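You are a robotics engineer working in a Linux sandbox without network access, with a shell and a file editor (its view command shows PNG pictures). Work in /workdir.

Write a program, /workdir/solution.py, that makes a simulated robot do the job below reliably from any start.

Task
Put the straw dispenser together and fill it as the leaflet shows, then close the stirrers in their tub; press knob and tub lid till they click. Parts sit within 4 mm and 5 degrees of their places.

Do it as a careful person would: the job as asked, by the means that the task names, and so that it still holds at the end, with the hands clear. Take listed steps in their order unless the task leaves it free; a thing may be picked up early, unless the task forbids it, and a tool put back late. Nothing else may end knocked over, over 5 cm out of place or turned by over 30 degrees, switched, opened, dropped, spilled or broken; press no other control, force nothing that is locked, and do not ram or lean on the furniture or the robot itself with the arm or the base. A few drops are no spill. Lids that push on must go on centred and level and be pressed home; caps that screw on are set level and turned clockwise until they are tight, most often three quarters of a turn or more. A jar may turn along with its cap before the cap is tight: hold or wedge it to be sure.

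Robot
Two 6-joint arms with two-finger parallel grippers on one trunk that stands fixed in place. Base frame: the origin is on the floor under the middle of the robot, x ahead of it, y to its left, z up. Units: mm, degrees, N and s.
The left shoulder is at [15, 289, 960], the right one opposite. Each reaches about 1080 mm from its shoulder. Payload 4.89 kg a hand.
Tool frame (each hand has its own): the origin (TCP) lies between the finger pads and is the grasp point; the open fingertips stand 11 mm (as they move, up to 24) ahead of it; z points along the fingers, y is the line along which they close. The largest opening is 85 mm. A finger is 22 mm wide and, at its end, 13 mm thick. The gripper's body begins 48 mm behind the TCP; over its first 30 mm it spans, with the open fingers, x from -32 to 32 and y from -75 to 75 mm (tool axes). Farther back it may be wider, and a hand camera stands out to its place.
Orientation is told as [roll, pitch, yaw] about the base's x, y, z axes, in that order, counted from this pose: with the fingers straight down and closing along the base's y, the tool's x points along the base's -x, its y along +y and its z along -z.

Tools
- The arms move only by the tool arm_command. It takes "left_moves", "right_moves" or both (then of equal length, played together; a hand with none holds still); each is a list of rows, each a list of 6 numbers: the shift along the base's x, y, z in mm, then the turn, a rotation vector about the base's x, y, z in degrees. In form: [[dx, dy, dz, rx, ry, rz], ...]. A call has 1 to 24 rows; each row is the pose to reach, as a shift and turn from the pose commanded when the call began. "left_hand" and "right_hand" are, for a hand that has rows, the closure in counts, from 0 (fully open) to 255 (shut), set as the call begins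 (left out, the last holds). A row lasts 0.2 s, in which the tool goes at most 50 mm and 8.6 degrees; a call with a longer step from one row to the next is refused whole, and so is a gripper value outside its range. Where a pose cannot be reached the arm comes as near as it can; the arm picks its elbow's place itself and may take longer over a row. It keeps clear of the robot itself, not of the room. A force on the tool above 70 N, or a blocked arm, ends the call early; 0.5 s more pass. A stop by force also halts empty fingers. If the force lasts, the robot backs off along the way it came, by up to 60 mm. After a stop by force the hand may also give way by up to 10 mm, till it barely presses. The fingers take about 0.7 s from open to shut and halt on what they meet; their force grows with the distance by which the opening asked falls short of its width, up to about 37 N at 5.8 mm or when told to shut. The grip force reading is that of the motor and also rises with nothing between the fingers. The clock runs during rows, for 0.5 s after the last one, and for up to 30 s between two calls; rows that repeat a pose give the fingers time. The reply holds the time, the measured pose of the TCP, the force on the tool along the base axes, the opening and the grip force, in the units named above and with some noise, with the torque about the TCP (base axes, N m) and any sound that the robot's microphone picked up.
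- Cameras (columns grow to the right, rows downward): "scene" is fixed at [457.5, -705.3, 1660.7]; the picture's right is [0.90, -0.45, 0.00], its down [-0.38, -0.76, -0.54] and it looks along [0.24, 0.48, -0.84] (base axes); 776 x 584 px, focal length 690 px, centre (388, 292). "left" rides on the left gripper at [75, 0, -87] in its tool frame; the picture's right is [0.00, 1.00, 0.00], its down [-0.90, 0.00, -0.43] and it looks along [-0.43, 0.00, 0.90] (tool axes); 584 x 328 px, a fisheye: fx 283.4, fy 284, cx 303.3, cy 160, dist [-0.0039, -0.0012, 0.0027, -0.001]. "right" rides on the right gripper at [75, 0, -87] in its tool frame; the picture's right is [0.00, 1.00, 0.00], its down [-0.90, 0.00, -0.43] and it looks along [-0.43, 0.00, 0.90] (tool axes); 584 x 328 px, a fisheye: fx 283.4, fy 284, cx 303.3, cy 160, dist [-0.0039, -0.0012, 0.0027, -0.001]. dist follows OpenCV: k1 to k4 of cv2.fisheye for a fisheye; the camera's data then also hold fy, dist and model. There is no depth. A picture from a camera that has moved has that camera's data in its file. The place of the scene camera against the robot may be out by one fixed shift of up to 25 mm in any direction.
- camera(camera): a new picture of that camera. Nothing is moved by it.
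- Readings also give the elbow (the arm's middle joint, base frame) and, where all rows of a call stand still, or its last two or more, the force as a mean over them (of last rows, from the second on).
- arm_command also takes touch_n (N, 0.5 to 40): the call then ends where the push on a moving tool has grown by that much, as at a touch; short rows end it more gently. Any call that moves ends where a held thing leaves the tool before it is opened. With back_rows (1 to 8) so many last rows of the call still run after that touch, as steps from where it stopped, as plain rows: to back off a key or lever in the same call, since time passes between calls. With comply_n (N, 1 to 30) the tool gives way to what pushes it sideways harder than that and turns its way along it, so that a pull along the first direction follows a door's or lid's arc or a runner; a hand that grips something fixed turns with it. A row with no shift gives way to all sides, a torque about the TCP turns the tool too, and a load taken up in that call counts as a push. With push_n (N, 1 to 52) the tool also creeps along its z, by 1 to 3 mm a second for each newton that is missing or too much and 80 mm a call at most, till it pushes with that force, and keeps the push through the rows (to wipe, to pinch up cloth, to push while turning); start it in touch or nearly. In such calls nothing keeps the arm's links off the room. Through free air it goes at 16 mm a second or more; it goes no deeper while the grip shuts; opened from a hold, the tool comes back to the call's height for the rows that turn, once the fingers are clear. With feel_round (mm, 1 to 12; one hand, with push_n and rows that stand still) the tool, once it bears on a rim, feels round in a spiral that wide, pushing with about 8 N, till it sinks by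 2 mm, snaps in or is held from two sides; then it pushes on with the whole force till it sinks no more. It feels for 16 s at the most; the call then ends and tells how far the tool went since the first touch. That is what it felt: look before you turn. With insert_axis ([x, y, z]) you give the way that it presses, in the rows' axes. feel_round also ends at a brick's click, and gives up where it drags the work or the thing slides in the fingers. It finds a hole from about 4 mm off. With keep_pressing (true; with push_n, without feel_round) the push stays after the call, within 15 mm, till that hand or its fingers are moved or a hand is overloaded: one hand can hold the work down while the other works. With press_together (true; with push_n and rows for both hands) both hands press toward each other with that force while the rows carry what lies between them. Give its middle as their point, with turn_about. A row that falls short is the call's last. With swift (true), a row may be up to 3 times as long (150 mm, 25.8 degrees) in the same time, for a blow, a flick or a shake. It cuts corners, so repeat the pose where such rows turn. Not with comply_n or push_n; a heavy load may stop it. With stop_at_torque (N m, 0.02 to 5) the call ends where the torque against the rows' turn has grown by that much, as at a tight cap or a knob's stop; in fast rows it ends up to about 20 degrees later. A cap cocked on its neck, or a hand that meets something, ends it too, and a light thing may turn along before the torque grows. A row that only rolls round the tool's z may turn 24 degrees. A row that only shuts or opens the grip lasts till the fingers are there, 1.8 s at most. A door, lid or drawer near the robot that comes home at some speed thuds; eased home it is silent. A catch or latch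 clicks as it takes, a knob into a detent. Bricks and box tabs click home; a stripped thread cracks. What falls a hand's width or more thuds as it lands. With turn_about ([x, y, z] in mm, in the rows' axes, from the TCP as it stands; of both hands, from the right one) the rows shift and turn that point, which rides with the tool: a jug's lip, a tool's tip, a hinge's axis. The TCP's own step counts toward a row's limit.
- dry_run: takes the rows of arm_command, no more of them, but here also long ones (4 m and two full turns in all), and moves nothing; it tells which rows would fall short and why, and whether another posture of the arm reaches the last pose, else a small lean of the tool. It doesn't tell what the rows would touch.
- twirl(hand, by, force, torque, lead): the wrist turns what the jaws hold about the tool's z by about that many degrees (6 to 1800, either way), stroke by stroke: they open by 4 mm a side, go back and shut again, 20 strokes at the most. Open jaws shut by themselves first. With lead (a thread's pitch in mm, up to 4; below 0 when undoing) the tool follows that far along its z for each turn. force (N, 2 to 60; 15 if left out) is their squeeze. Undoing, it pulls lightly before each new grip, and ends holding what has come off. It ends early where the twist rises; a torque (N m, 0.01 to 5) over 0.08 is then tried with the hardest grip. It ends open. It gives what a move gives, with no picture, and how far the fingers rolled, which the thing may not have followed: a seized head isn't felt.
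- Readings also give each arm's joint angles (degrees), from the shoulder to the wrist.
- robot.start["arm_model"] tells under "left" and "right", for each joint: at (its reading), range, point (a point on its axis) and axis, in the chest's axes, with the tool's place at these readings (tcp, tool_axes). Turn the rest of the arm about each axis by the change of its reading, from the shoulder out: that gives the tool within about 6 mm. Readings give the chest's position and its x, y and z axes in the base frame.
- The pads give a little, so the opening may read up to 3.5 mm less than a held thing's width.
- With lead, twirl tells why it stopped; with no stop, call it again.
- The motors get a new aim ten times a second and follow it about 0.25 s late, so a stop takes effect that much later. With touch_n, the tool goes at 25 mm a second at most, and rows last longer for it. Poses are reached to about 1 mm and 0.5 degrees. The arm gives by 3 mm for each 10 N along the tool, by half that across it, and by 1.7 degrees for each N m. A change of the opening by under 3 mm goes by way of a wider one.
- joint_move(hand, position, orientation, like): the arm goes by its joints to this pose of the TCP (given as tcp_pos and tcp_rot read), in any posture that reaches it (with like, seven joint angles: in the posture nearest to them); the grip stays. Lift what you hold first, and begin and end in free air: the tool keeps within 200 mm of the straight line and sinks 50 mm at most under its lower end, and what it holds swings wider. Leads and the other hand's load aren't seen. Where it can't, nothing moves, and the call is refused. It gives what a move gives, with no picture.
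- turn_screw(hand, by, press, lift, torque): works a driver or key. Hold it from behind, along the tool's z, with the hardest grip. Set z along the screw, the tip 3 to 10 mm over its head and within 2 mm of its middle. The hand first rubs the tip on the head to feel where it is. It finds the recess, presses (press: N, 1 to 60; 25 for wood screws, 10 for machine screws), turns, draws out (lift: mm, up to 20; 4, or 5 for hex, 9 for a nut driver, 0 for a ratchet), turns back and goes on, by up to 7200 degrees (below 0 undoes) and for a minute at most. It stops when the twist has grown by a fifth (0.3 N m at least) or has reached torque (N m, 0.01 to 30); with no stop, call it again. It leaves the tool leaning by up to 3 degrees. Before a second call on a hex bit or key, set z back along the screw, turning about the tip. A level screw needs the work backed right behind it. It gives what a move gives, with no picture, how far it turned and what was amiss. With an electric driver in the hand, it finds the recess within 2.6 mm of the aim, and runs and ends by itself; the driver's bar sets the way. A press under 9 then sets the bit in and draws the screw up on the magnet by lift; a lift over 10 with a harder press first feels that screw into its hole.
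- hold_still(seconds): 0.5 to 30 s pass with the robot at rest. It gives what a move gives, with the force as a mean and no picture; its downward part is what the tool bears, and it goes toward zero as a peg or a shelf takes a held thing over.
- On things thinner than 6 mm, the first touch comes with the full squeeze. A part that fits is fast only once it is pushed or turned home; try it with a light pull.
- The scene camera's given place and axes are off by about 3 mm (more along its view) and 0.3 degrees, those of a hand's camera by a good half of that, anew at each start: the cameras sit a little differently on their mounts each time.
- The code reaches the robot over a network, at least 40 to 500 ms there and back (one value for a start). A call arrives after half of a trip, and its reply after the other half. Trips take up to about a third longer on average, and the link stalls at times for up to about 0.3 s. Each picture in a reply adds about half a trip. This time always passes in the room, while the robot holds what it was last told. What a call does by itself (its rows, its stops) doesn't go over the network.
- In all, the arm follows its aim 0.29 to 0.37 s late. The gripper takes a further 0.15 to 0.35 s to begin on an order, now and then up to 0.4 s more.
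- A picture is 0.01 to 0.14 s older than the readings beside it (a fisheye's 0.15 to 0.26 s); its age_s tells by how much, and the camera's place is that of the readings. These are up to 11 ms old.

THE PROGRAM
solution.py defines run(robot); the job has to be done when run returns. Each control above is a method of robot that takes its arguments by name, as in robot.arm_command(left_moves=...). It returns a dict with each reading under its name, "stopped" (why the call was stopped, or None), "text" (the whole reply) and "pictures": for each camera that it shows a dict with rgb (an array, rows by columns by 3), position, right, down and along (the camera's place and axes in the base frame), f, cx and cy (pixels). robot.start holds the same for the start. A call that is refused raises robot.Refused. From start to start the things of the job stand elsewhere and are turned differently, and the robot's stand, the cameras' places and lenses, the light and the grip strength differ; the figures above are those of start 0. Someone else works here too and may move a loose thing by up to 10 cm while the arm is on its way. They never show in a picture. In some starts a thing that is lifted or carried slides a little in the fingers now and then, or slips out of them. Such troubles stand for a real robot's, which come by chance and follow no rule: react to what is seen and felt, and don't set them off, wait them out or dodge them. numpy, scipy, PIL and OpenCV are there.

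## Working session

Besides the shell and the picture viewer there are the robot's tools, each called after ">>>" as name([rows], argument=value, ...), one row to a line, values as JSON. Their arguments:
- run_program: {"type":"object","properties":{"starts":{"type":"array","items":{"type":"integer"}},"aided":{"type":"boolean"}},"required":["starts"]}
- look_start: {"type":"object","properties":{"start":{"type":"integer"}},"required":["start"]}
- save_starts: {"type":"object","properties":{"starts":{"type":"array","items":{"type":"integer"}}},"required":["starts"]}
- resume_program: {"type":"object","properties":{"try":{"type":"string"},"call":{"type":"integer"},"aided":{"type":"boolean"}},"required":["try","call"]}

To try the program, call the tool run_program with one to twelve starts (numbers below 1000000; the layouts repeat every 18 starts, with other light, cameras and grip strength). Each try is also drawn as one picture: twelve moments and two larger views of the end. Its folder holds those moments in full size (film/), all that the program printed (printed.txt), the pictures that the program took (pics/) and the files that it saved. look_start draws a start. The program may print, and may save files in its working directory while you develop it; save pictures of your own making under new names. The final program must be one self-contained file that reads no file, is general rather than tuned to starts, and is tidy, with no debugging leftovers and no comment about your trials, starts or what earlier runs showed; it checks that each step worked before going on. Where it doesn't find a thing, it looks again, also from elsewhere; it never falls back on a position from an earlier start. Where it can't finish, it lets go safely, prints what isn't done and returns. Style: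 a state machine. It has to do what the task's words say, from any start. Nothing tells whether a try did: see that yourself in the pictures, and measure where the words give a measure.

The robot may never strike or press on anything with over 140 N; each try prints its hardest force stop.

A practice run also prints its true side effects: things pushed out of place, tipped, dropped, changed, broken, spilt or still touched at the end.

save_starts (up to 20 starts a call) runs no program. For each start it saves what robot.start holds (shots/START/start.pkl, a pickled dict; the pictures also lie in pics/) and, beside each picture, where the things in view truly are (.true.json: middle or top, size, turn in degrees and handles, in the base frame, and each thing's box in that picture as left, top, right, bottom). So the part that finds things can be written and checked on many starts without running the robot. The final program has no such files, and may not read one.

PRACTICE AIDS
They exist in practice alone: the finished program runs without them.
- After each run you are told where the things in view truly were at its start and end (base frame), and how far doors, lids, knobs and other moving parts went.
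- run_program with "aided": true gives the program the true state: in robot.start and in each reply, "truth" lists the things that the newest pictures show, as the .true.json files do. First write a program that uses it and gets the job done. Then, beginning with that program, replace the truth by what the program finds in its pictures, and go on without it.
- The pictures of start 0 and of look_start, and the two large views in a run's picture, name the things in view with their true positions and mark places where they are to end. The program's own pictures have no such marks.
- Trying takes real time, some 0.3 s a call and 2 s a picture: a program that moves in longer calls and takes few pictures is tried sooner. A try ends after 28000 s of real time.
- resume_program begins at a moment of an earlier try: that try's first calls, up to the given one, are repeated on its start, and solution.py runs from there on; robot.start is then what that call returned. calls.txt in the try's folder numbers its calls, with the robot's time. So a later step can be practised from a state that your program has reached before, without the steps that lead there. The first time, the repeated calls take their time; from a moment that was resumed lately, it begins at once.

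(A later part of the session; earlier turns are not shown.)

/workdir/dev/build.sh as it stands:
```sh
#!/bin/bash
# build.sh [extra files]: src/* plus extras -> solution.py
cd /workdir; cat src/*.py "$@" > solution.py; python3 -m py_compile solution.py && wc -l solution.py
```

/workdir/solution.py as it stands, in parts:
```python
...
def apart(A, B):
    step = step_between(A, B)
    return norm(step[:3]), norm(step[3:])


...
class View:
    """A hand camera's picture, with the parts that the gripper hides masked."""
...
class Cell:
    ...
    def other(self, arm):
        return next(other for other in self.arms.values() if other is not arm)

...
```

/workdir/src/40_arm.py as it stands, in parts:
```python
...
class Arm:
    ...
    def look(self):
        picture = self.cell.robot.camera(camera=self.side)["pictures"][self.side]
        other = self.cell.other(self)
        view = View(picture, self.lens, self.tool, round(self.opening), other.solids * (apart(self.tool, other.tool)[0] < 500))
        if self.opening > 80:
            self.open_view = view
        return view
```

>>> run_program(starts=[19,31,40,41,42,43], aided=true)

```text
start 19: the program crashed; ended at 5 s after 3 calls; force stops 0; side effects: none; picture: runs/018_start19/film.png
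truly, at the start (base frame, mm): dispenser case middle [808.0, -19.0, 802.0], turned 40.0 degrees; jumbo straw middle [823.0, -350.0, 767.0], turned 178.0 degrees; jumbo straw middle [792.0, -349.0, 767.0], turned 178.0 degrees; jumbo straw middle [761.0, -348.0, 767.0], turned 178.0 degrees; jumbo straw middle [730.0, -347.0, 767.0], turned 178.0 degrees; straw trough middle [987.0, -363.0, 755.0], turned 75.0 degrees; grooved roller middle [865.0, -351.0, 766.0], turned -2.0 degrees; dispenser window middle [839.0, 319.0, 790.0], turned -83.0 degrees; dispenser cover middle [928.0, 330.0, 771.0], turned -83.0 degrees; slim stirrer tub middle [740.0, 412.0, 807.0], turned 20.0 degrees; stirrer bundle middle [729.0, 307.0, 805.0], turned -83.0 degrees; roller knob middle [683.0, -346.0, 765.0], turned -2.0 degrees; slim tub lid middle [702.0, 190.0, 754.0], turned -178.0 degrees; tub parts board middle [824.0, 318.0, 755.0], turned -83.0 degrees; straw parts board middle [814.0, -350.0, 753.0], turned -92.0 degrees; scrap tray middle [885.0, 560.0, 755.0], turned -90.0 degrees
truly, at the end (base frame, mm): dispenser case middle [808.0, -19.0, 802.0], turned 40.0 degrees; jumbo straw middle [823.0, -350.0, 767.0], turned 178.0 degrees; jumbo straw middle [792.0, -349.0, 767.0], turned 178.0 degrees; jumbo straw middle [761.0, -348.0, 767.0], turned 178.0 degrees; jumbo straw middle [730.0, -347.0, 767.0], turned 178.0 degrees; straw trough middle [987.0, -363.0, 755.0], turned 75.0 degrees; grooved roller middle [865.0, -351.0, 766.0], turned -2.0 degrees; dispenser window middle [839.0, 319.0, 790.0], turned -83.0 degrees; dispenser cover middle [928.0, 330.0, 771.0], turned -83.0 degrees; slim stirrer tub middle [740.0, 412.0, 807.0], turned 20.0 degrees; stirrer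 bundle middle [729.0, 307.0, 805.0], turned -83.0 degrees; roller knob middle [683.0, -346.0, 765.0], turned -2.0 degrees; slim tub lid middle [702.0, 190.0, 754.0], turned -178.0 degrees
Traceback (most recent call last):
  File "solution.py", line 1530, in run
    job.run()
    ~~~~~~~^^
  File "solution.py", line 1178, in run
    state = state()
  File "solution.py", line 1512, in g
    try: r=fn(self)
           ~~^^^^^^
  File "solution.py", line 1229, in survey
    views.append(self.arm.look())
                 ~~~~~~~~~~~~~^^
  File "solution.py", line 816, in look
    view = View(picture, self.lens, self.tool, round(self.opening), other.solids * (apart(self.tool, other.tool)[0] < 500))
                                                                    ~~~~~~~~~~~~~^~~~~~~~~~~~~~~~~~~~~~~~~~~~~~~~~~~~~~~~~
TypeError: can't multiply sequence by non-int of type 'numpy.bool'

start 31: the program crashed; ended at 6 s after 3 calls; force stops 0; side effects: none; picture: runs/018_start31/film.png
truly, at the start (base frame, mm): dispenser case middle [594.0, -75.0, 802.0], turned -54.0 degrees; jumbo straw middle [634.0, -395.0, 767.0], turned -180.0 degrees; jumbo straw middle [603.0, -395.0, 767.0], turned -180.0 degrees; jumbo straw middle [572.0, -395.0, 767.0], turned -180.0 degrees; jumbo straw middle [541.0, -395.0, 767.0], turned -180.0 degrees; straw trough middle [747.0, -395.0, 756.0], turned -90.0 degrees; grooved roller middle [676.0, -395.0, 766.0], turned 0.0 degrees; dispenser window middle [640.0, 255.0, 790.0], turned -90.0 degrees; dispenser cover middle [734.0, 239.0, 771.0], turned 81.0 degrees; slim stirrer tub middle [551.0, 358.0, 807.0], turned 158.0 degrees; stirrer bundle middle [530.0, 255.0, 805.0], turned -90.0 degrees; roller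 knob middle [494.0, -395.0, 765.0], turned 0.0 degrees; slim tub lid middle [530.0, 167.0, 754.0], turned -90.0 degrees; tub parts board middle [625.0, 255.0, 755.0], turned -90.0 degrees; straw parts board middle [625.0, -395.0, 753.0], turned -90.0 degrees
truly, at the end (base frame, mm): dispenser case middle [594.0, -75.0, 802.0], turned -54.0 degrees; jumbo straw middle [634.0, -395.0, 767.0], turned -180.0 degrees; jumbo straw middle [603.0, -395.0, 767.0], turned -180.0 degrees; jumbo straw middle [572.0, -395.0, 767.0], turned -180.0 degrees; jumbo straw middle [541.0, -395.0, 767.0], turned -180.0 degrees; straw trough middle [747.0, -395.0, 756.0], turned -90.0 degrees; grooved roller middle [676.0, -395.0, 766.0], turned 0.0 degrees; dispenser window middle [640.0, 255.0, 790.0], turned -90.0 degrees; dispenser cover middle [734.0, 239.0, 771.0], turned 81.0 degrees; slim stirrer tub middle [551.0, 358.0, 807.0], turned 158.0 degrees; stirrer bundle middle [530.0, 255.0, 805.0], turned -90.0 degrees; roller knob middle [494.0, -395.0, 765.0], turned 0.0 degrees; slim tub lid middle [530.0, 167.0, 754.0], turned -90.0 degrees; scrap tray middle [685.0, 510.0, 755.0], turned -90.0 degrees; fresh cartridge middle [690.0, 718.0, 825.0], turned -90.0 degrees; filter hood middle [690.0, 755.0, 839.0], turned -90.0 degrees
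Traceback (most recent call last):
  File "solution.py", line 1530, in run
    job.run()
    ~~~~~~~^^
  File "solution.py", line 1178, in run
    state = state()
  File "solution.py", line 1512, in g
    try: r=fn(self)
           ~~^^^^^^
  File "solution.py", line 1229, in survey
    views.append(self.arm.look())
                 ~~~~~~~~~~~~~^^
  File "solution.py", line 816, in look
    view = View(picture, self.lens, self.tool, round(self.opening), other.solids * (apart(self.tool, other.tool)[0] < 500))
                                                                    ~~~~~~~~~~~~~^~~~~~~~~~~~~~~~~~~~~~~~~~~~~~~~~~~~~~~~~
TypeError: can't multiply sequence by non-int of type 'numpy.bool'

start 40: the program crashed; ended at 6 s after 3 calls; force stops 0; side effects: none; picture: runs/018_start40/film.png
truly, at the start (base frame, mm): dispenser case middle [620.0, -68.0, 802.0], turned -173.0 degrees; jumbo straw middle [639.0, -456.0, 767.0], turned 179.0 degrees; jumbo straw middle [608.0, -455.0, 767.0], turned 179.0 degrees; jumbo straw middle [577.0, -455.0, 767.0], turned 179.0 degrees; jumbo straw middle [546.0, -454.0, 767.0], turned 179.0 degrees; straw trough middle [825.0, -518.0, 754.0], turned -160.0 degrees; grooved roller middle [681.0, -457.0, 766.0], turned -1.0 degrees; dispenser window middle [640.0, 205.0, 790.0], turned -90.0 degrees; dispenser cover middle [787.0, 230.0, 771.0], turned 128.0 degrees; slim stirrer tub middle [470.0, 311.0, 807.0], turned -160.0 degrees; stirrer bundle middle [530.0, 205.0, 805.0], turned -90.0 degrees; roller knob middle [499.0, -453.0, 765.0], turned -1.0 degrees; slim tub lid middle [462.0, 137.0, 753.0], turned 111.0 degrees; straw parts board middle [630.0, -456.0, 753.0], turned -91.0 degrees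; tub parts board middle [625.0, 205.0, 755.0], turned -90.0 degrees
truly, at the end (base frame, mm): dispenser case middle [620.0, -68.0, 802.0], turned -173.0 degrees; jumbo straw middle [639.0, -456.0, 767.0], turned 179.0 degrees; jumbo straw middle [608.0, -455.0, 767.0], turned 179.0 degrees; jumbo straw middle [577.0, -455.0, 767.0], turned 179.0 degrees; jumbo straw middle [546.0, -454.0, 767.0], turned 179.0 degrees; straw trough middle [825.0, -518.0, 754.0], turned -160.0 degrees; grooved roller middle [681.0, -457.0, 766.0], turned -1.0 degrees; dispenser window middle [640.0, 205.0, 790.0], turned -90.0 degrees; dispenser cover middle [787.0, 230.0, 771.0], turned 128.0 degrees; slim stirrer tub middle [470.0, 311.0, 807.0], turned -160.0 degrees; stirrer bundle middle [530.0, 205.0, 805.0], turned -90.0 degrees; roller knob middle [499.0, -453.0, 765.0], turned -1.0 degrees; slim tub lid middle [462.0, 137.0, 753.0], turned 111.0 degrees; fresh cartridge middle [690.0, 668.0, 825.0], turned -90.0 degrees; scrap tray middle [685.0, 460.0, 755.0], turned -90.0 degrees; filter hood middle [690.0, 705.0, 839.0], turned -90.0 degrees
Traceback (most recent call last):
  File "solution.py", line 1530, in run
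    job.run()
    ~~~~~~~^^
  File "solution.py", line 1178, in run
    state = state()
  File "solution.py", line 1512, in g
    try: r=fn(self)
           ~~^^^^^^
  File "solution.py", line 1229, in survey
    views.append(self.arm.look())
                 ~~~~~~~~~~~~~^^
  File "solution.py", line 816, in look
    view = View(picture, self.lens, self.tool, round(self.opening), other.solids * (apart(self.tool, other.tool)[0] < 500))
                                                                    ~~~~~~~~~~~~~^~~~~~~~~~~~~~~~~~~~~~~~~~~~~~~~~~~~~~~~~
TypeError: can't multiply sequence by non-int of type 'numpy.bool'

start 41: the program crashed; ended at 6 s after 3 calls; force stops 0; side effects: none; picture: runs/018_start41/film.png
truly, at the start (base frame, mm): dispenser case middle [715.0, -124.0, 802.0], turned -164.0 degrees; jumbo straw middle [717.0, -437.0, 767.0], turned 177.0 degrees; jumbo straw middle [686.0, -435.0, 767.0], turned 177.0 degrees; jumbo straw middle [655.0, -434.0, 767.0], turned 177.0 degrees; jumbo straw middle [624.0, -432.0, 767.0], turned 177.0 degrees; straw trough middle [927.0, -408.0, 754.0], turned 170.0 degrees; grooved roller middle [759.0, -440.0, 766.0], turned -3.0 degrees; dispenser window middle [741.0, 200.0, 790.0], turned -89.0 degrees; dispenser cover middle [905.0, 235.0, 768.0], turned -90.0 degrees; slim stirrer tub middle [605.0, 322.0, 807.0], turned -53.0 degrees; stirrer bundle middle [631.0, 198.0, 805.0], turned -89.0 degrees; roller knob middle [577.0, -429.0, 765.0], turned -3.0 degrees; slim tub lid middle [557.0, 56.0, 750.0], turned -57.0 degrees; straw parts board middle [708.0, -437.0, 753.0], turned -93.0 degrees; tub parts board middle [726.0, 200.0, 755.0], turned -89.0 degrees
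truly, at the end (base frame, mm): dispenser case middle [715.0, -124.0, 802.0], turned -164.0 degrees; jumbo straw middle [717.0, -437.0, 767.0], turned 177.0 degrees; jumbo straw middle [686.0, -435.0, 767.0], turned 177.0 degrees; jumbo straw middle [655.0, -434.0, 767.0], turned 177.0 degrees; jumbo straw middle [624.0, -432.0, 767.0], turned 177.0 degrees; straw trough middle [927.0, -408.0, 754.0], turned 170.0 degrees; grooved roller middle [759.0, -440.0, 766.0], turned -3.0 degrees; dispenser window middle [741.0, 200.0, 790.0], turned -89.0 degrees; dispenser cover middle [905.0, 235.0, 768.0], turned -90.0 degrees; slim stirrer tub middle [605.0, 322.0, 807.0], turned -53.0 degrees; stirrer bundle middle [631.0, 198.0, 805.0], turned -89.0 degrees; roller knob middle [577.0, -429.0, 765.0], turned -3.0 degrees; slim tub lid middle [557.0, 56.0, 750.0], turned -57.0 degrees; fresh cartridge middle [790.0, 668.0, 825.0], turned -90.0 degrees; scrap tray middle [785.0, 460.0, 755.0], turned -90.0 degrees; filter hood middle [790.0, 705.0, 839.0], turned -90.0 degrees
Traceback (most recent call last):
  File "solution.py", line 1530, in run
    job.run()
    ~~~~~~~^^
  File "solution.py", line 1178, in run
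    state = state()
  File "solution.py", line 1512, in g
    try: r=fn(self)
           ~~^^^^^^
  File "solution.py", line 1229, in survey
    views.append(self.arm.look())
                 ~~~~~~~~~~~~~^^
  File "solution.py", line 816, in look
    view = View(picture, self.lens, self.tool, round(self.opening), other.solids * (apart(self.tool, other.tool)[0] < 500))
                                                                    ~~~~~~~~~~~~~^~~~~~~~~~~~~~~~~~~~~~~~~~~~~~~~~~~~~~~~~
TypeError: can't multiply sequence by non-int of type 'numpy.bool'

start 42: the program crashed; ended at 6 s after 3 calls; force stops 0; side effects: none; picture: runs/018_start42/film.png
truly, at the start (base frame, mm): dispenser case middle [769.0, -20.0, 802.0], turned -92.0 degrees; jumbo straw middle [774.0, -353.0, 767.0], turned -179.0 degrees; jumbo straw middle [743.0, -354.0, 767.0], turned -179.0 degrees; jumbo straw middle [712.0, -354.0, 767.0], turned -179.0 degrees; jumbo straw middle [681.0, -355.0, 767.0], turned -179.0 degrees; straw trough middle [940.0, -403.0, 755.0], turned 62.0 degrees; grooved roller middle [817.0, -352.0, 766.0], turned 1.0 degrees; dispenser window middle [795.0, 306.0, 790.0], turned -89.0 degrees; dispenser cover middle [964.0, 306.0, 770.0], turned 171.0 degrees; slim stirrer tub middle [653.0, 429.0, 807.0], turned 38.0 degrees; stirrer bundle middle [685.0, 304.0, 805.0], turned -89.0 degrees; roller knob middle [635.0, -356.0, 765.0], turned 1.0 degrees; slim tub lid middle [631.0, 185.0, 752.0], turned -20.0 degrees; tub parts board middle [780.0, 306.0, 755.0], turned -89.0 degrees; straw parts board middle [766.0, -353.0, 753.0], turned -89.0 degrees
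truly, at the end (base frame, mm): dispenser case middle [769.0, -20.0, 802.0], turned -92.0 degrees; jumbo straw middle [774.0, -353.0, 767.0], turned -179.0 degrees; jumbo straw middle [743.0, -354.0, 767.0], turned -179.0 degrees; jumbo straw middle [712.0, -354.0, 767.0], turned -179.0 degrees; jumbo straw middle [681.0, -355.0, 767.0], turned -179.0 degrees; straw trough middle [940.0, -403.0, 755.0], turned 62.0 degrees; grooved roller middle [817.0, -352.0, 766.0], turned 1.0 degrees; dispenser window middle [795.0, 306.0, 790.0], turned -89.0 degrees; dispenser cover middle [964.0, 306.0, 770.0], turned 171.0 degrees; slim stirrer tub middle [653.0, 429.0, 807.0], turned 38.0 degrees; stirrer bundle middle [685.0, 304.0, 805.0], turned -89.0 degrees; roller knob middle [635.0, -356.0, 765.0], turned 1.0 degrees; slim tub lid middle [631.0, 185.0, 752.0], turned -20.0 degrees
Traceback (most recent call last):
  File "solution.py", line 1530, in run
    job.run()
    ~~~~~~~^^
  File "solution.py", line 1178, in run
    state = state()
  File "solution.py", line 1512, in g
    try: r=fn(self)
           ~~^^^^^^
  File "solution.py", line 1229, in survey
    views.append(self.arm.look())
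                 ~~~~~~~~~~~~~^^
  File "solution.py", line 816, in look
    view = View(picture, self.lens, self.tool, round(self.opening), other.solids * (apart(self.tool, other.tool)[0] < 500))
                                                                    ~~~~~~~~~~~~~^~~~~~~~~~~~~~~~~~~~~~~~~~~~~~~~~~~~~~~~~
TypeError: can't multiply sequence by non-int of type 'numpy.bool'

start 43: the program crashed; ended at 6 s after 3 calls; force stops 0; side effects: none; picture: runs/018_start43/film.png
truly, at the start (base frame, mm): dispenser case middle [723.0, -173.0, 802.0], turned -28.0 degrees; jumbo straw middle [740.0, -489.0, 767.0], turned -177.0 degrees; jumbo straw middle [709.0, -490.0, 767.0], turned -177.0 degrees; jumbo straw middle [678.0, -492.0, 767.0], turned -177.0 degrees; jumbo straw middle [647.0, -493.0, 767.0], turned -177.0 degrees; straw trough middle [922.0, -541.0, 755.0], turned 45.0 degrees; grooved roller middle [782.0, -487.0, 766.0], turned 3.0 degrees; dispenser window middle [740.0, 155.0, 790.0], turned -90.0 degrees; dispenser cover middle [830.0, 155.0, 771.0], turned -90.0 degrees; slim stirrer tub middle [574.0, 284.0, 807.0], turned 101.0 degrees; stirrer bundle middle [630.0, 155.0, 805.0], turned -90.0 degrees; roller knob middle [600.0, -496.0, 765.0], turned 3.0 degrees; slim tub lid middle [559.0, 133.0, 753.0], turned -27.0 degrees; tub parts board middle [725.0, 155.0, 755.0], turned -90.0 degrees
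truly, at the end (base frame, mm): dispenser case middle [723.0, -173.0, 802.0], turned -28.0 degrees; jumbo straw middle [740.0, -489.0, 767.0], turned -177.0 degrees; jumbo straw middle [709.0, -490.0, 767.0], turned -177.0 degrees; jumbo straw middle [678.0, -492.0, 767.0], turned -177.0 degrees; jumbo straw middle [647.0, -493.0, 767.0], turned -177.0 degrees; straw trough middle [922.0, -541.0, 755.0], turned 45.0 degrees; grooved roller middle [782.0, -487.0, 766.0], turned 3.0 degrees; dispenser window middle [740.0, 155.0, 790.0], turned -90.0 degrees; dispenser cover middle [830.0, 155.0, 771.0], turned -90.0 degrees; slim stirrer tub middle [574.0, 284.0, 807.0], turned 101.0 degrees; stirrer bundle middle [630.0, 155.0, 805.0], turned -90.0 degrees; roller knob middle [600.0, -496.0, 765.0], turned 3.0 degrees; slim tub lid middle [559.0, 133.0, 753.0], turned -27.0 degrees; fresh cartridge middle [790.0, 618.0, 825.0], turned -90.0 degrees; filter hood middle [790.0, 655.0, 839.0], turned -90.0 degrees; fresh cartridge middle [790.0, 692.0, 825.0], turned -90.0 degrees
Traceback (most recent call last):
  File "solution.py", line 1530, in run
    job.run()
    ~~~~~~~^^
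  File "solution.py", line 1178, in run
    state = state()
  File "solution.py", line 1512, in g
    try: r=fn(self)
           ~~^^^^^^
  File "solution.py", line 1229, in survey
    views.append(self.arm.look())
                 ~~~~~~~~~~~~~^^
  File "solution.py", line 816, in look
    view = View(picture, self.lens, self.tool, round(self.opening), other.solids * (apart(self.tool, other.tool)[0] < 500))
                                                                    ~~~~~~~~~~~~~^~~~~~~~~~~~~~~~~~~~~~~~~~~~~~~~~~~~~~~~~
TypeError: can't multiply sequence by non-int of type 'numpy.bool'
```

```bash
cd /workdir && python3 - <<'E'
f='src/40_arm.py'; s=open(f).read()
s=s.replace('''        view = View(picture, self.lens, self.tool, round(self.opening), other.solids * (apart(self.tool, other.tool)[0] < 500))
''','''        view = View(picture, self.lens, self.tool, round(self.opening), other.solids)
''').replace('''        other = self.cell.other(self)
        view = View(picture, self.lens, self.tool, round(self.opening), other.solids)
''','''        view = View(picture, self.lens, self.tool, round(self.opening), self.cell.other(self).solids)
''')
open(f,'w').write(s)
E
rm -rf runs/018_*; dev/build.sh dev/trace.py; python3 -m pyflakes solution.py 2>&1 | head
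```

```text
1531 solution.py
python3.13: No module named pyflakes
```

>>> run_program(starts=[31], aided=true)

```text
start 31: the program ran to its end; ended at 959 s after 415 calls; force stops 0; side effects: station tub lid is still touched; picture: runs/019_start31/film.png
truly, at the start (base frame, mm): dispenser case middle [594.0, -75.0, 802.0], turned -54.0 degrees; jumbo straw middle [634.0, -395.0, 767.0], turned -180.0 degrees; jumbo straw middle [603.0, -395.0, 767.0], turned -180.0 degrees; jumbo straw middle [572.0, -395.0, 767.0], turned -180.0 degrees; jumbo straw middle [541.0, -395.0, 767.0], turned -180.0 degrees; straw trough middle [747.0, -395.0, 756.0], turned -90.0 degrees; grooved roller middle [676.0, -395.0, 766.0], turned 0.0 degrees; dispenser window middle [640.0, 255.0, 790.0], turned -90.0 degrees; dispenser cover middle [734.0, 239.0, 771.0], turned 81.0 degrees; slim stirrer tub middle [551.0, 358.0, 807.0], turned 158.0 degrees; stirrer bundle middle [530.0, 255.0, 805.0], turned -90.0 degrees; roller knob middle [494.0, -395.0, 765.0], turned 0.0 degrees; slim tub lid middle [530.0, 167.0, 754.0], turned -90.0 degrees; tub parts board middle [625.0, 255.0, 755.0], turned -90.0 degrees; straw parts board middle [625.0, -395.0, 753.0], turned -90.0 degrees
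truly, at the end (base frame, mm): dispenser case middle [592.0, -73.0, 802.0], turned -54.0 degrees; jumbo straw middle [609.0, -113.0, 801.0], turned 37.0 degrees; jumbo straw middle [635.0, -95.0, 805.0], turned -144.0 degrees; jumbo straw middle [628.0, -99.0, 800.0], turned 36.0 degrees; jumbo straw middle [620.0, -105.0, 794.0], turned 36.0 degrees; straw trough middle [594.0, -126.0, 756.0], turned -54.0 degrees; grooved roller middle [621.0, -111.0, 784.0], turned -144.0 degrees; dispenser window middle [604.0, -118.0, 822.0], turned -54.0 degrees; dispenser cover middle [630.0, -99.0, 877.0], turned 126.0 degrees; slim stirrer tub middle [527.0, 40.0, 807.0], turned 132.0 degrees; stirrer bundle middle [527.0, 42.0, 809.0], turned -121.0 degrees; roller knob middle [696.0, -213.0, 785.0], turned 36.0 degrees; slim tub lid middle [527.0, 40.0, 866.0], turned -103.0 degrees; tub parts board middle [625.0, 255.0, 755.0], turned -90.0 degrees; dispenser leaflet middle [919.0, -24.0, 873.0], turned -91.0 degrees; straw parts board middle [625.0, -395.0, 753.0], turned -90.0 degrees
knob, insert: it caught 10.7 mm short of its seat
knob, insert: it caught 9.8 mm short of its seat
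knob, insert: it caught 12.0 mm short of its seat
the case is not where it was
knob, insert: it caught 11.0 mm short of its seat
knob, insert: it caught 10.4 mm short of its seat
window, carry: the left arm was stopped: stopped in row 10 (left hand): the held thing left the tool; the commanded pose is now the measured one
window, locate: it is not where it was
window, locate: it is not where it was
window, insert: it caught 82.8 mm short of its seat
cover, pick: the left arm was stopped: stopped in row 6 (left hand): the held thing left the tool; the commanded pose is now the measured one
lid, insert: it caught 0.1 mm short of its seat
lid, insert: it caught 1.4 mm short of its seat
lid, insert: it caught -0.4 mm short of its seat
lid, insert: it caught -0.3 mm short of its seat
lid, insert: it caught 0.0 mm short of its seat
lid, insert: it caught 0.4 mm short of its seat
lid, insert: it caught -0.3 mm short of its seat
lid, insert: it caught -0.3 mm short of its seat
Not done: lid
```

```bash
cd /workdir; T=runs/019_start31/trace.txt; grep -n "^== choose" $T | tr '\n' ';' | cut -c1-1200; echo; grep -E "^check|slid|TROUBLE" $T | cut -c1-170; sed -n '/== pick knob/,/== choose window/p' $T | grep -v "find case" | cut -c1-170 | head -60
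```

```text
25:== choose trough n22 t38 cpu67;33:== choose trough n28 t80 cpu71;41:== choose trough n35 t101 cpu75;87:== choose roller n59 t160 cpu80;129:== choose knob n80 t212 cpu88;275:== choose window n142 t351 cpu114;297:== choose window n154 t381 cpu118;307:== choose window n158 t390 cpu121;322:== choose window n171 t417 cpu126;382:== choose straw 1 n198 t477 cpu135;424:== choose straw 2 n219 t528 cpu141;466:== choose straw 3 n240 t578 cpu147;508:== choose straw 4 n261 t626 cpu150;550:== choose cover n282 t672 cpu153;570:== choose cover n293 t698 cpu155;612:== choose tub n313 t736 cpu159;655:== choose bundle n334 t785 cpu165;699:== choose lid n356 t844 cpu175;

    slid [-1.2 -1.0 -1.7|-0.4 1.3 -0.2] watched True obs [-112.9 53.0 232.2|-0.5 -46.2 -35.9]
check trough [0.3 -2.0 0.7|0.4 0.5 -0.0] 0.96 0.71
    slid [-0.5 -1.0 -1.3|0.1 2.0 0.3] watched True obs [-103.6 82.4 230.2|-0.1 -46.3 -36.2]
check roller [0.2 0.5 -0.6|0.0 0.1 0.1] 0.45 0.73
    slid [0.6 -0.3 -0.3|0.0 -0.5 -0.0] watched True obs [74.2 -110.1 130.2|-0.2 -46.0 53.9]
!! TROUBLE it caught 10.7 mm short of its seat
    slid [-0.2 -0.4 0.1|0.0 -0.1 -0.0] watched True obs [74.2 -110.2 130.2|-0.3 -46.1 54.0]
!! TROUBLE it caught 9.8 mm short of its seat
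    slid [0.4 -0.2 0.0|0.0 -0.1 0.1] watched True obs [74.0 -109.7 130.2|-0.3 -46.1 53.9]
!! TROUBLE it caught 12.0 mm short of its seat
    slid [0.0 0.0 0.0|0.0 0.0 0.0] watched True obs [-41.4 -1.8 201.1|0.3 0.1 -179.9]
    slid [-0.3 0.4 0.3|-0.0 0.1 0.2] watched True obs [75.0 -109.9 130.3|-0.2 -45.7 54.6]
!! TROUBLE it caught 11.0 mm short of its seat
    slid [-0.0 -0.0 0.3|-0.0 -0.0 0.1] watched True obs [74.5 -109.7 130.3|-0.3 -45.7 54.4]
!! TROUBLE it caught 10.4 mm short of its seat
    slid [-0.0 0.1 -0.1|-0.0 0.1 0.0] watched True obs [73.9 -109.9 130.3|-0.3 -45.8 54.2]
check knob [-0.4 1.5 0.5|-0.0 -0.0 4.0] 0.86 0.64
!! TROUBLE the left arm was stopped: stopped in row 10 (left hand): the held thing left the tool; the commanded pose is now the measured one
!! TROUBLE it is not where it was
!! TROUBLE it is not where it was
    slid [-1.4 0.1 -1.4|-0.1 1.2 0.1] watched True obs [131.1 -68.9 261.1|0.4 -45.8 158.5]
!! TROUBLE it caught 82.8 mm short of its seat
    slid [-0.9 0.2 0.1|-0.0 2.8 0.0] watched True obs [131.3 -68.9 261.1|0.4 -45.8 158.5]
check window [1.2 -0.3 -0.6|0.0 -0.0 0.0] 0.6 0.88
    slid [-0.0 0.7 0.9|-0.1 -0.2 -0.1] watched True obs [-58.0 144.5 229.4|0.3 -45.8 -66.2]
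check straw 1 [0.3 1.3 0.1|0.0 -0.0 -0.4] 0.07 0.83
    slid [0.1 0.5 0.9|-0.0 -0.4 -0.2] watched True obs [-18.8 155.9 227.3|-0.0 -46.2 -80.8]
check straw 2 [-0.5 1.7 -0.7|0.0 -0.1 -0.0] 0.95 0.69
    slid [0.0 0.5 1.0|-0.0 -0.4 -0.1] watched True obs [-23.6 154.0 225.3|-0.1 -46.2 -80.9]
check straw 3 [-0.1 2.5 -0.7|0.0 -0.1 -1.4] 0.39 0.56
    slid [-0.8 0.5 0.8|-0.0 -0.1 -0.1] watched True obs [-21.2 153.5 230.1|0.1 -46.1 -81.2]
check straw 4 [0.4 4.5 -0.5|-0.0 -0.1 0.3] 0.93 0.54
!! TROUBLE the left arm was stopped: stopped in row 6 (left hand): the held thing left the tool; the commanded pose is now the measured one
    slid [-0.5 0.3 2.3|0.1 0.5 -1.0] watched True obs [111.2 -69.1 246.9|-0.1 -46.0 144.4]
check cover [0.5 0.5 0.2|1.3 -0.2 0.0] 0.87 0.65
    slid [-0.1 -0.6 0.8|-0.5 -0.6 0.0] watched True obs [-80.2 87.0 222.8|0.0 -34.1 -141.2]
check tub [-0.7 -0.4 -0.7|0.3 0.2 0.0] 0.52 0.72
    slid [0.8 0.3 -0.5|-0.3 0.1 -0.0] watched True obs [-79.5 87.5 306.1|0.1 -33.8 -141.3]
check bundle [0.1 0.4 -0.5|0.0 -0.0 -0.0] 0.41 0.75
    slid [0.2 0.1 -1.3|0.2 0.8 0.0] watched True obs [-40.4 69.9 233.7|0.1 -46.1 -156.2]
!! TROUBLE it caught 0.1 mm short of its seat
    slid [-1.1 -0.2 0.0|0.2 4.5 -0.0] watched True obs [-40.5 70.1 233.7|0.1 -46.1 -156.2]
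!! TROUBLE it caught 1.4 mm short of its seat
    slid [-2.5 -0.6 -0.4|0.1 10.5 -0.0] watched True obs [-40.6 70.0 233.7|0.1 -46.1 -156.3]
!! TROUBLE it caught -0.4 mm short of its seat
    slid [-0.8 -0.5 0.2|0.1 0.1 -0.0] watched True obs [-40.4 69.5 233.7|0.1 -46.1 -156.3]
!! TROUBLE it caught -0.3 mm short of its seat
    slid [0.4 0.2 -0.4|0.1 0.3 -0.1] watched True obs [-40.0 69.4 233.8|0.1 -46.2 -156.4]
!! TROUBLE it caught 0.0 mm short of its seat
    slid [0.0 -0.4 -0.4|-0.0 0.4 0.1] watched True obs [-40.2 69.6 233.8|0.1 -46.2 -156.4]
!! TROUBLE it caught 0.4 mm short of its seat
    slid [-0.1 0.3 0.6|-0.1 -0.1 0.1] watched True obs [-40.4 69.7 233.8|0.1 -46.2 -156.4]
!! TROUBLE it caught -0.3 mm short of its seat
    slid [-0.4 -0.2 0.1|-0.0 -0.1 0.1] watched True obs [-40.3 69.7 233.8|0.1 -46.2 -156.4]
!! TROUBLE it caught -0.3 mm short of its seat
== pick knob n85 t224 cpu91
  86 t230 r16 [169.9 -279.9 88.2|0.1 12.8 -35.9] F[-1.5 -0.3 -0.1] M[ 2 -4  3] o44.6 g0.1
  87 pic right  T-lying [ 0.4 -0.   0.8] yaw 90 tilt 90
    refine@pick knob x1 d[0.5 -0.3 0.0|0.0 -0.1 -0.3] share 0.93 merit 53
    refine@pick knob x3 d[0.2 -0.4 1.3|0.0 -0.8 -0.3] share 0.90 merit 135
  88 t232 r2 [168.5 -280.9 89.6|-0.3 11.9 -36.5] F[ 0.  -0.1  1.1] M[ 0 -1  5] o44.6 g0.0
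  89 t236 r12T [161.6 -274.8 43.7|-0.3 11.9 -36.5] F[-0.8 -0.2 -0.7] M[-2  0 -2] o44.6 g0.1
  90 t238 r3 [161.7 -274.7 43.9|-0.3 11.9 -36.5] F[0.2 0.9 0.1] M[ 0 -2 -2] o28.9 g35.4
  91 t240 r6 [154.4 -270.2 62.2|-0.3 -0.1 -36.4] F[-0.3 -0.  -0.3] M[ 1  0 -2] o28.9 g35.7
== carry knob n91 t240 cpu91
  92 t245 r18 [155.2 -0.1 43.4|-0.1 -0.0 0.1] F[ 0.6 -0.3  0.6] M[-3 -2  1] o28.9 g35.6
== align knob n92 t245 cpu91
  93 pic right  T-inhand [ 0.5  0.1 -0.7] yaw 91 tilt 90
  94 t252 l24 [74.5 -110.6 129.9|-0.2 -46.0 54.0] F[ 0.9 -0.4  0.6] M[ 3 -1  2] o85.3 g0.2
    refine@align case x1 d[0.1 -0.4 -0.0|-0.0 0.0 0.0] share 0.72 merit 22
  95 pic left  T-inhand [ 0.5  0.1 -0.7] yaw 91 tilt 90
    refine@both_views case x1 d[-1.5 -0.6 -0.9|0.0 -0.0 0.0] share 0.86 merit 105
    refine@track knob x2 d[-0.3 -0.3 0.4|-0.0 -0.5 0.1] share 0.77 merit 50
    refine@track knob x2 d[-0.4 -0.4 0.5|-0.0 -0.8 0.0] share 0.78 merit 52
  96 t257 r3 [154.7 -0.0 44.0|-0.1 -0.5 0.1] F[ 0.8 -0.2  0.3] M[ 0 -4  3] o28.9 g35.8
    slid [0.6 -0.3 -0.3|0.0 -0.5 -0.0] watched True obs [74.2 -110.1 130.2|-0.2 -46.0 53.9]
== insert knob n96 t257 cpu95
  97 t259 r8T [142.7 0.5 45.5|-0.0 -0.0 0.1] F[-1.2 -0.5  1.9] M[ 1  7 -2] o28.9 g35.6 stopped in row 6 (right hand): the force on the tool changed by as much as was aske
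!! TROUBLE it caught 10.7 mm short of its seat
== recover knob n97 t259 cpu95
  98 t261 r4 [156.1 0.0 43.8|-0.0 -0.1 0.1] F[ 1.3  0.6 -0.6] M[-4 -2  1] o28.9 g35.6
== carry knob n98 t261 cpu95
  99 t262 r3 [155.7 0.4 44.7|-0.0 -0.1 0.1] F[-0.7 -0.1 -0.3] M[ 1 -1 -3] o28.9 g36.3
== align knob n99 t262 cpu95
  100 pic right  T-inhand [-0.2 -0.  -0.9] yaw 92 tilt 90
    refine@align case x1 d[0.1 0.2 -0.0|-0.0 0.0 -0.1] share 0.61 merit 14
  101 pic left  T-inhand [-0.2 -0.  -0.9] yaw 92 tilt 90
    refine@both_views case x1 d[-1.5 -0.7 -0.8|0.0 -0.0 0.0] share 0.86 merit 104
    refine@track knob x2 d[0.2 -0.4 -0.2|-0.0 -0.1 0.1] share 0.77 merit 52
    refine@track knob x2 d[0.2 -0.5 -0.2|-0.0 -0.2 0.0] share 0.75 merit 50
  102 t267 r3 [156.3 0.5 44.6|-0.0 -0.3 0.2] F[0.1 0.7 0.2] M[ 1  0 -2] o28.9 g36.2
    slid [-0.2 -0.4 0.1|0.0 -0.1 -0.0] watched True obs [74.2 -110.2 130.2|-0.3 -46.1 54.0]
== insert knob n102 t267 cpu98
  103 t269 r8T [141.9 -0.1 45.2|-0.0 -0.2 0.2] F[-0.2 -0.6 -0.2] M[-1  0  0] o28.9 g36.0 stopped in row 6 (right hand): the force on the tool changed by as much as was as
!! TROUBLE it caught 9.8 mm short of its seat
== recover knob n103 t269 cpu98
  104 t271 r4 [157.1 -0.4 45.1|-0.0 -0.3 0.2] F[-0.4  0.4 -0.7] M[-1 -2  1] o28.9 g35.9
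== carry knob n104 t271 cpu98
  105 t272 r3 [157.2 -0.3 43.3|-0.0 -0.3 0.2] F[-0.4  1.  -0.1] M[-1 -1  0] o28.9 g36.0
== align knob n105 t272 cpu98
  106 pic right  T-inhand [-0.3  0.8 -1.4] yaw 92 tilt 90
    refine@align case x1 d[-0.1 -0.6 -0.0|0.0 -0.0 0.1] share 0.62 merit 13
  107 pic left  T-inhand [-0.3  0.8 -1.4] yaw 92 tilt 90
    refine@both_views case x1 d[-1.5 -0.3 -0.8|0.0 -0.0 0.0] share 0.87 merit 107
    refine@track knob x2 d[-0.4 -0.2 0.1|-0.0 -0.1 -0.1] share 0.78 merit 54
    refine@track knob x2 d[-0.4 -0.2 0.1|-0.0 -0.1 -0.1] share 0.79 merit 55
  108 t278 r3 [156.9 -0.2 43.5|-0.1 -0.3 0.0] F[-0.1 -0.4 -0.3] M[-3 -3 -3] o28.9 g36.3
    slid [0.4 -0.2 0.0|0.0 -0.1 0.1] watched True obs [74.0 -109.7 130.2|-0.3 -46.1 53.9]
== insert knob n108 t278 cpu101
  109 t280 r8T [144.1 -0.6 42.9|-0.1 -0.3 0.0] F[-0.3  0.6 -0.2] M[-2 -4  1] o28.9 g35.4 stopped in row 6 (right hand): the force on the tool changed by as much as was as
!! TROUBLE it caught 12.0 mm short of its seat
== recover knob n109 t280 cpu101
  110 t281 r4 [156.1 0.5 43.0|-0.1 -0.3 0.0] F[0.5 0.8 0.2] M[ 3 -1  2] o28.9 g35.8
== carry knob n110 t281 cpu101
  111 t283 r3 [155.4 1.2 43.9|-0.1 -0.3 0.0] F[-0.2 -0.8 -0.1] M[-2  1 -6] o28.9 g35.3
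```

View /workdir/runs/019_start31/film.png

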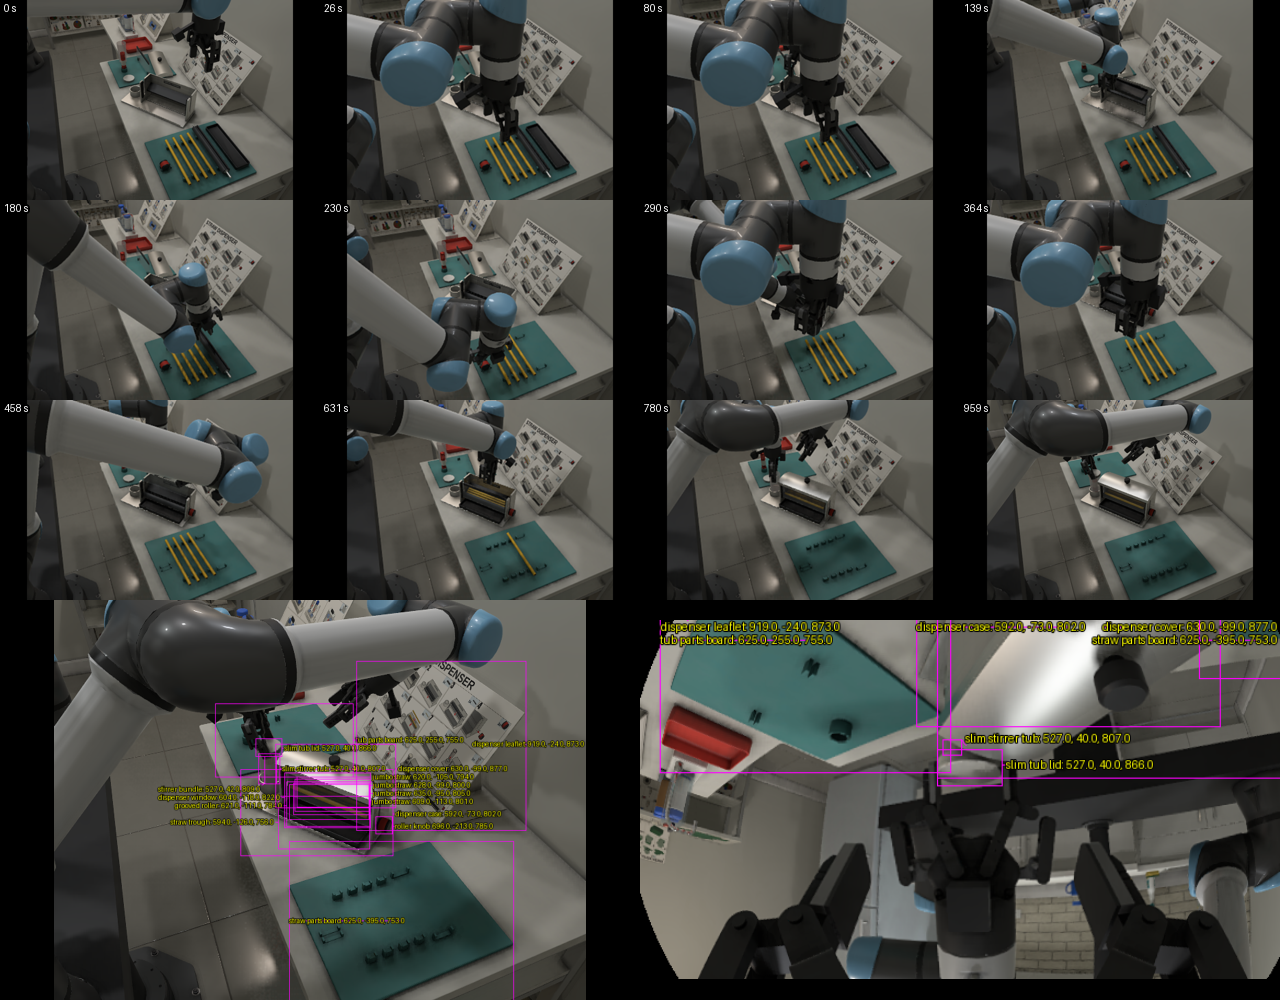

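```bash
cd /workdir && T=runs/019_start31/trace.txt; sed -n '/== carry knob n110/,/== choose window/p' $T | grep -E "T \[|inhand|T-case|track knob|align case|find|gauge" | cut -c1-150 | tail -32; echo; sed -n '285,381p' $T | grep -vE "both_views|^== (choose|recover|carry|insert)" | cut -c1-185
```

```text
  112 pic right  T-inhand [-0.1  0.8 -1. ] yaw 92 tilt 90
    refine@align case x1 d[-0.1 -0.0 0.0|0.0 -0.0 -0.1] share 0.14 merit -16
    find case
  115 pic left  T-inhand [ 0.1  1.2 -1.1] yaw 48 tilt 78
  117 pic left  T-inhand [ 0.   1.3 -1.1] yaw 48 tilt 78
  119 pic left  T-inhand [ 0.2  1.3 -1.1] yaw 49 tilt 78
    refine@gauge case x3 d[-3.4 1.1 -0.7|0.0 -0.0 -0.2] share 0.77 merit 463
    find case [616.0 -107.8 739.6|-0.0 0.0 -55.0]0.64
    refine@gauge case x3 d[-0.0 0.0 -0.2|-0.0 0.0 -0.0] share 0.73 merit 430
  122 pic right  T-inhand [ 0.3  1.4 -1.2] yaw 92 tilt 90
    refine@align case x1 d[0.5 -0.2 0.0|0.0 -0.0 -0.5] share 0.47 merit 6
    find case [625.3 12.6 740.0|-0.0 -0.0 123.9]0.42
  124 pic left  T-inhand [ 0.2  1.3 -1.2] yaw 92 tilt 90
    refine@track knob x2 d[0.2 0.5 -0.3|0.0 0.1 -0.2] share 0.74 merit 46
    refine@track knob x2 d[0.2 0.5 -0.3|0.0 0.2 -0.1] share 0.73 merit 44
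  126 t326 r8T [143.1 0.8 46.0|0.1 -0.3 0.1] F[-1.7  0.6  2.4] M[0 6 1] o28.9 g35.7 stopped in row 5 (right hand): the force on the tool changed by as
  129 pic right  T-inhand [-0.4  0.5 -0.8] yaw 93 tilt 91
    refine@align case x1 d[0.0 -0.5 -0.0|-0.0 0.0 0.2] share 0.58 merit 12
    find case [622.2 12.6 740.0|-0.0 -0.0 125.1]0.49
  130 pic left  T-inhand [-0.4  0.5 -0.8] yaw 93 tilt 91
    refine@track knob x2 d[-0.1 0.0 -0.2|-0.0 -0.0 -0.1] share 0.78 merit 55
    refine@track knob x2 d[-0.0 -0.0 -0.3|-0.0 -0.0 -0.1] share 0.80 merit 58
  132 t336 r8T [142.3 -0.3 45.6|-0.1 0.2 -0.2] F[-1.   1.1  1.6] M[0 7 0] o28.9 g35.7 stopped in row 6 (right hand): the force on the tool changed by 
  135 pic right  T-inhand [ 0.1 -0.1 -0.8] yaw 93 tilt 91
    refine@align case x1 d[0.2 -0.0 -0.0|0.0 0.0 0.2] share 0.69 merit 18
    find case [615.5 8.6 740.0|0.0 0.0 126.3]0.30
  136 pic left  T-inhand [ 0.1 -0.1 -0.8] yaw 93 tilt 91
    refine@track knob x2 d[0.0 0.1 0.1|-0.0 0.1 -0.0] share 0.80 merit 58
    refine@track knob x2 d[0.0 0.1 0.1|0.0 0.2 -0.0] share 0.80 merit 58
  138 t346 r8T [131.1 0.6 46.2|0.1 -0.4 -0.1] F[ 6.6  0.4 -0.5] M[  5 -14  -5] o28.9 g35.5 heard: snap
  141 pic right  T-case [131.    1.2  45.8] yaw 90 tilt 90
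  142 pic left  T-case [131.    1.2  45.8] yaw 90 tilt 90

  149 pic left  T-lying [-0.6  0.1 43.1] yaw -180 tilt 0
    refine@pick window x1 d[0.2 -0.1 -0.0|0.0 0.0 0.0] share 0.93 merit 71
    refine@pick window x3 d[0.1 0.4 0.1|0.3 0.0 0.0] share 0.97 merit 238
  150 t371 l2 [-301.5 245.7 135.6|0.7 -0.3 -35.7] F[ 1.2 -0.6  0. ] M[3 0 2] o26.0 g0.0
  151 t374 l12T [-301.9 246.2 91.7|0.7 -0.3 -35.8] F[0.1 0.4 0.5] M[0 3 0] o26.0 g0.1
  152 t376 l3 [-301.9 246.2 91.8|0.7 -0.3 -35.8] F[-0.6 -0.5 -0.5] M[ 0  2 -3] o5.6 g34.9
  153 t379 l6 [-279.0 231.3 41.1|0.7 -0.3 -35.7] F[-0.  -0.6 -1.1] M[-3  1  1] o5.6 g35.4
  154 t381 l18 [-161.4 169.8 146.6|0.3 0.1 -22.9] F[-0.  -0.2  0. ] M[-2 -4 -4] o0.0 g28.0 stopped in row 10 (left hand): the held thing left the tool; the commanded pose is now the
!! TROUBLE the left arm was stopped: stopped in row 10 (left hand): the held thing left the tool; the commanded pose is now the measured one
== arrange window n154 t381 cpu117
    plan left 16 [-25.0 0.0 83.9|0.0 -0.0 0.0] 0
== locate window n154 t381 cpu118
  156 pic left  T-lying [-129.4   11.1   51. ] yaw -13 tilt 7
  158 pic left  T-lying [-129.4   11.1   51. ] yaw -13 tilt 7
    refine_either_way@locate window x2 d[-0.6 -0.9 0.2|0.0 -0.0 -0.7] share 0.08 merit -91
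    find window [642.2 249.0 754.1|0.2 -0.7 91.9]0.83
!! TROUBLE it is not where it was
== arrange window n158 t390 cpu119
    plan left 17 [-25.0 0.0 83.9|0.0 -0.0 0.0] 0
== locate window n158 t390 cpu121
  161 pic left  T-lying [ 2.6  0.2 45.8] yaw -182 tilt 7
  163 pic left  T-lying [ 2.6  0.2 45.8] yaw -182 tilt 7
    refine_either_way@locate window x2 d[2.0 -1.2 -1.5|0.0 0.0 -1.6] share 0.29 merit -29
    find window [644.5 250.2 751.0|0.3 -0.0 89.2]0.72
  165 pic left  T-lying [ 2.6  0.2 45.8] yaw -182 tilt 7
  167 pic left  T-lying [ 2.6  0.2 45.8] yaw -182 tilt 7
  169 pic left  T-lying [ 2.6  0.2 45.8] yaw -182 tilt 7
  171 pic left  T-lying [ 2.6  0.2 45.8] yaw -182 tilt 7
    find window [643.6 250.9 757.0|-0.0 -2.5 89.0]0.85 [527.7 524.0 748.8|-0.0 -0.0 88.5]0.35
!! TROUBLE it is not where it was
== arrange window n171 t417 cpu125
    plan left 17 [-25.0 0.0 83.9|0.0 -0.0 0.0] 0
== locate window n171 t417 cpu126
  173 pic left  T-lying [ 1.9  1.6 43. ] yaw -179 tilt 7
  175 pic left  T-lying [ 1.9  1.6 43. ] yaw -179 tilt 7
    refine_either_way@locate window x2 d[3.2 -0.3 0.5|0.0 -0.7 0.4] share 0.86 merit 134
    find window [644.4 250.8 752.0|0.2 -0.1 89.3]0.73
    plan left 17 [-25.0 0.0 83.9|0.0 -0.0 0.0] 0
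== pick window n175 t426 cpu128
  176 t431 l15 [-291.2 245.4 147.9|-0.0 3.0 -36.4] F[-0.7  0.  -0.5] M[ 1 -1  3] o26.3 g0.0
  177 pic left  T-lying [-0.8  1.8 42.5] yaw -179 tilt 7
    refine@pick window x1 d[-0.1 0.1 -0.0|-0.0 0.0 0.7] share 0.96 merit 77
    refine@pick window x3 d[-0.8 -0.1 -0.2|-0.1 1.2 0.5] share 0.95 merit 232
  178 t433 l2 [-290.4 243.8 147.8|-0.1 4.1 -36.4] F[ 0.2 -0.2 -0.2] M[ 0 -2  1] o26.3 g0.2
  179 t436 l12T [-294.0 244.9 102.8|-0.1 4.1 -36.4] F[-0.7 -0.1 -0.5] M[3 1 1] o26.3 g0.1
  180 t438 l3 [-294.3 244.6 102.8|-0.5 4.1 -36.3] F[-1.  -2.5 -0.7] M[-16  13   8] o6.0 g35.4
  181 t440 l6 [-278.4 233.2 51.4|-0.3 4.3 -36.2] F[-0.2 -0.2 -0.5] M[ 1  3 -4] o5.7 g35.5
  182 t445 l18 [-1.4 -17.4 131.8|-0.2 0.1 0.0] F[-0.3  0.2 -0.5] M[ 0  1 -1] o5.7 g35.5
== align window n182 t445 cpu128
  183 pic left  T-inhand [-0.1 -0.2 43. ] yaw -0 tilt 2
  184 t452 r24 [130.5 -67.8 261.1|0.3 -45.8 158.5] F[-0.3 -0.8 -0.6] M[-2  1  0] o85.2 g0.1
  185 t453 r1 [130.7 -67.9 261.1|0.4 -45.8 158.5] F[0.6 0.7 0.1] M[ 0 -3  0] o85.2 g0.1
    refine@align case x1 d[-0.4 0.8 -0.0|0.0 -0.0 0.1] share 0.78 merit 70
    find case [620.2 -107.7 740.0|0.0 0.0 122.6]0.42
  186 pic right  T-inhand [ 0.3  0.5 42.5] yaw -0 tilt 2
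    refine@track window x2 d[-0.3 0.2 0.9|0.1 1.2 -0.1] share 0.82 merit 57
    refine@track window x2 d[-0.6 0.2 1.0|0.0 1.4 -0.1] share 0.84 merit 59
  187 t458 l3 [-1.1 -17.6 132.2|-0.0 0.3 -0.2] F[0.2 0.1 0. ] M[1 1 0] o5.7 g35.1
    slid [-1.4 0.1 -1.4|-0.1 1.2 0.1] watched True obs [131.1 -68.9 261.1|0.4 -45.8 158.5]
  188 t460 l22T [-0.4 -17.7 123.3|-0.1 0.2 -0.2] F[ 0.1 -0.1 -0.6] M[-1 -1 -2] o5.7 g34.8 stopped in row 5 (left hand): the force on the tool changed by as much as was asked; the c
!! TROUBLE it caught 82.8 mm short of its seat
  189 t462 l4 [-0.6 -17.7 132.9|-0.1 0.2 -0.2] F[ 0.1  0.5 -0.3] M[1 3 1] o5.7 g35.1
  190 t463 l3 [0.1 -17.9 133.5|-0.1 0.3 -0.2] F[ 0.   1.1 -0.3] M[-1  4  0] o5.7 g34.8
== align window n190 t463 cpu132
  191 pic left  T-inhand [-2.1  0.1 41.2] yaw 0 tilt 3
    refine@align case x1 d[-0.2 0.1 -0.0|0.0 -0.0 -0.0] share 0.78 merit 71
    find case [622.6 -110.7 740.0|0.0 -0.0 125.8]0.46
  192 pic right  T-inhand [-2.1  0.1 41.2] yaw 0 tilt 3
    refine@track window x2 d[-1.6 -0.1 -1.3|0.0 1.7 -0.2] share 0.61 merit 29
    refine@track window x2 d[-3.2 0.2 -1.3|0.0 2.8 -0.0] share 0.84 merit 60
  193 t468 l3 [0.4 -17.9 134.3|-0.0 0.1 -0.2] F[ 0.   0.2 -0.8] M[ 0 -3 -2] o5.7 g35.3
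    slid [-0.9 0.2 0.1|-0.0 2.8 0.0] watched True obs [131.3 -68.9 261.1|0.4 -45.8 158.5]
  194 t473 l22T [1.6 -17.9 40.3|-0.0 -0.2 -0.2] F[ 0.1 -0.5  6. ] M[-3 52 -2] o5.7 g35.0
== release window n194 t473 cpu134
  195 t475 l3 [1.5 -17.9 40.3|-0.0 -0.2 -0.2] F[ 0.3  0.6 -0.1] M[ 2  2 -1] o16.1 g0.0
  196 t477 l7 [-30.7 -17.0 164.7|-0.4 -4.0 0.1] F[-0.1 -0.5  0.5] M[ 2  1 -4] o16.1 g0.1
== check window n196 t477 cpu134
  197 pic left  T-case [  0.7 -18.3  82.8] yaw -0 tilt 0
    refine@check case x1 d[0.0 -0.3 0.2|-0.0 -0.0 -0.1] share 0.88 merit 112
  198 pic right  T-case [  0.7 -18.3  82.8] yaw -0 tilt 0
    refine@check window x2 d[1.2 -0.3 -0.6|0.0 -0.0 0.0] share 0.60 merit 52
check window [1.2 -0.3 -0.6|0.0 -0.0 0.0] 0.6 0.88
```

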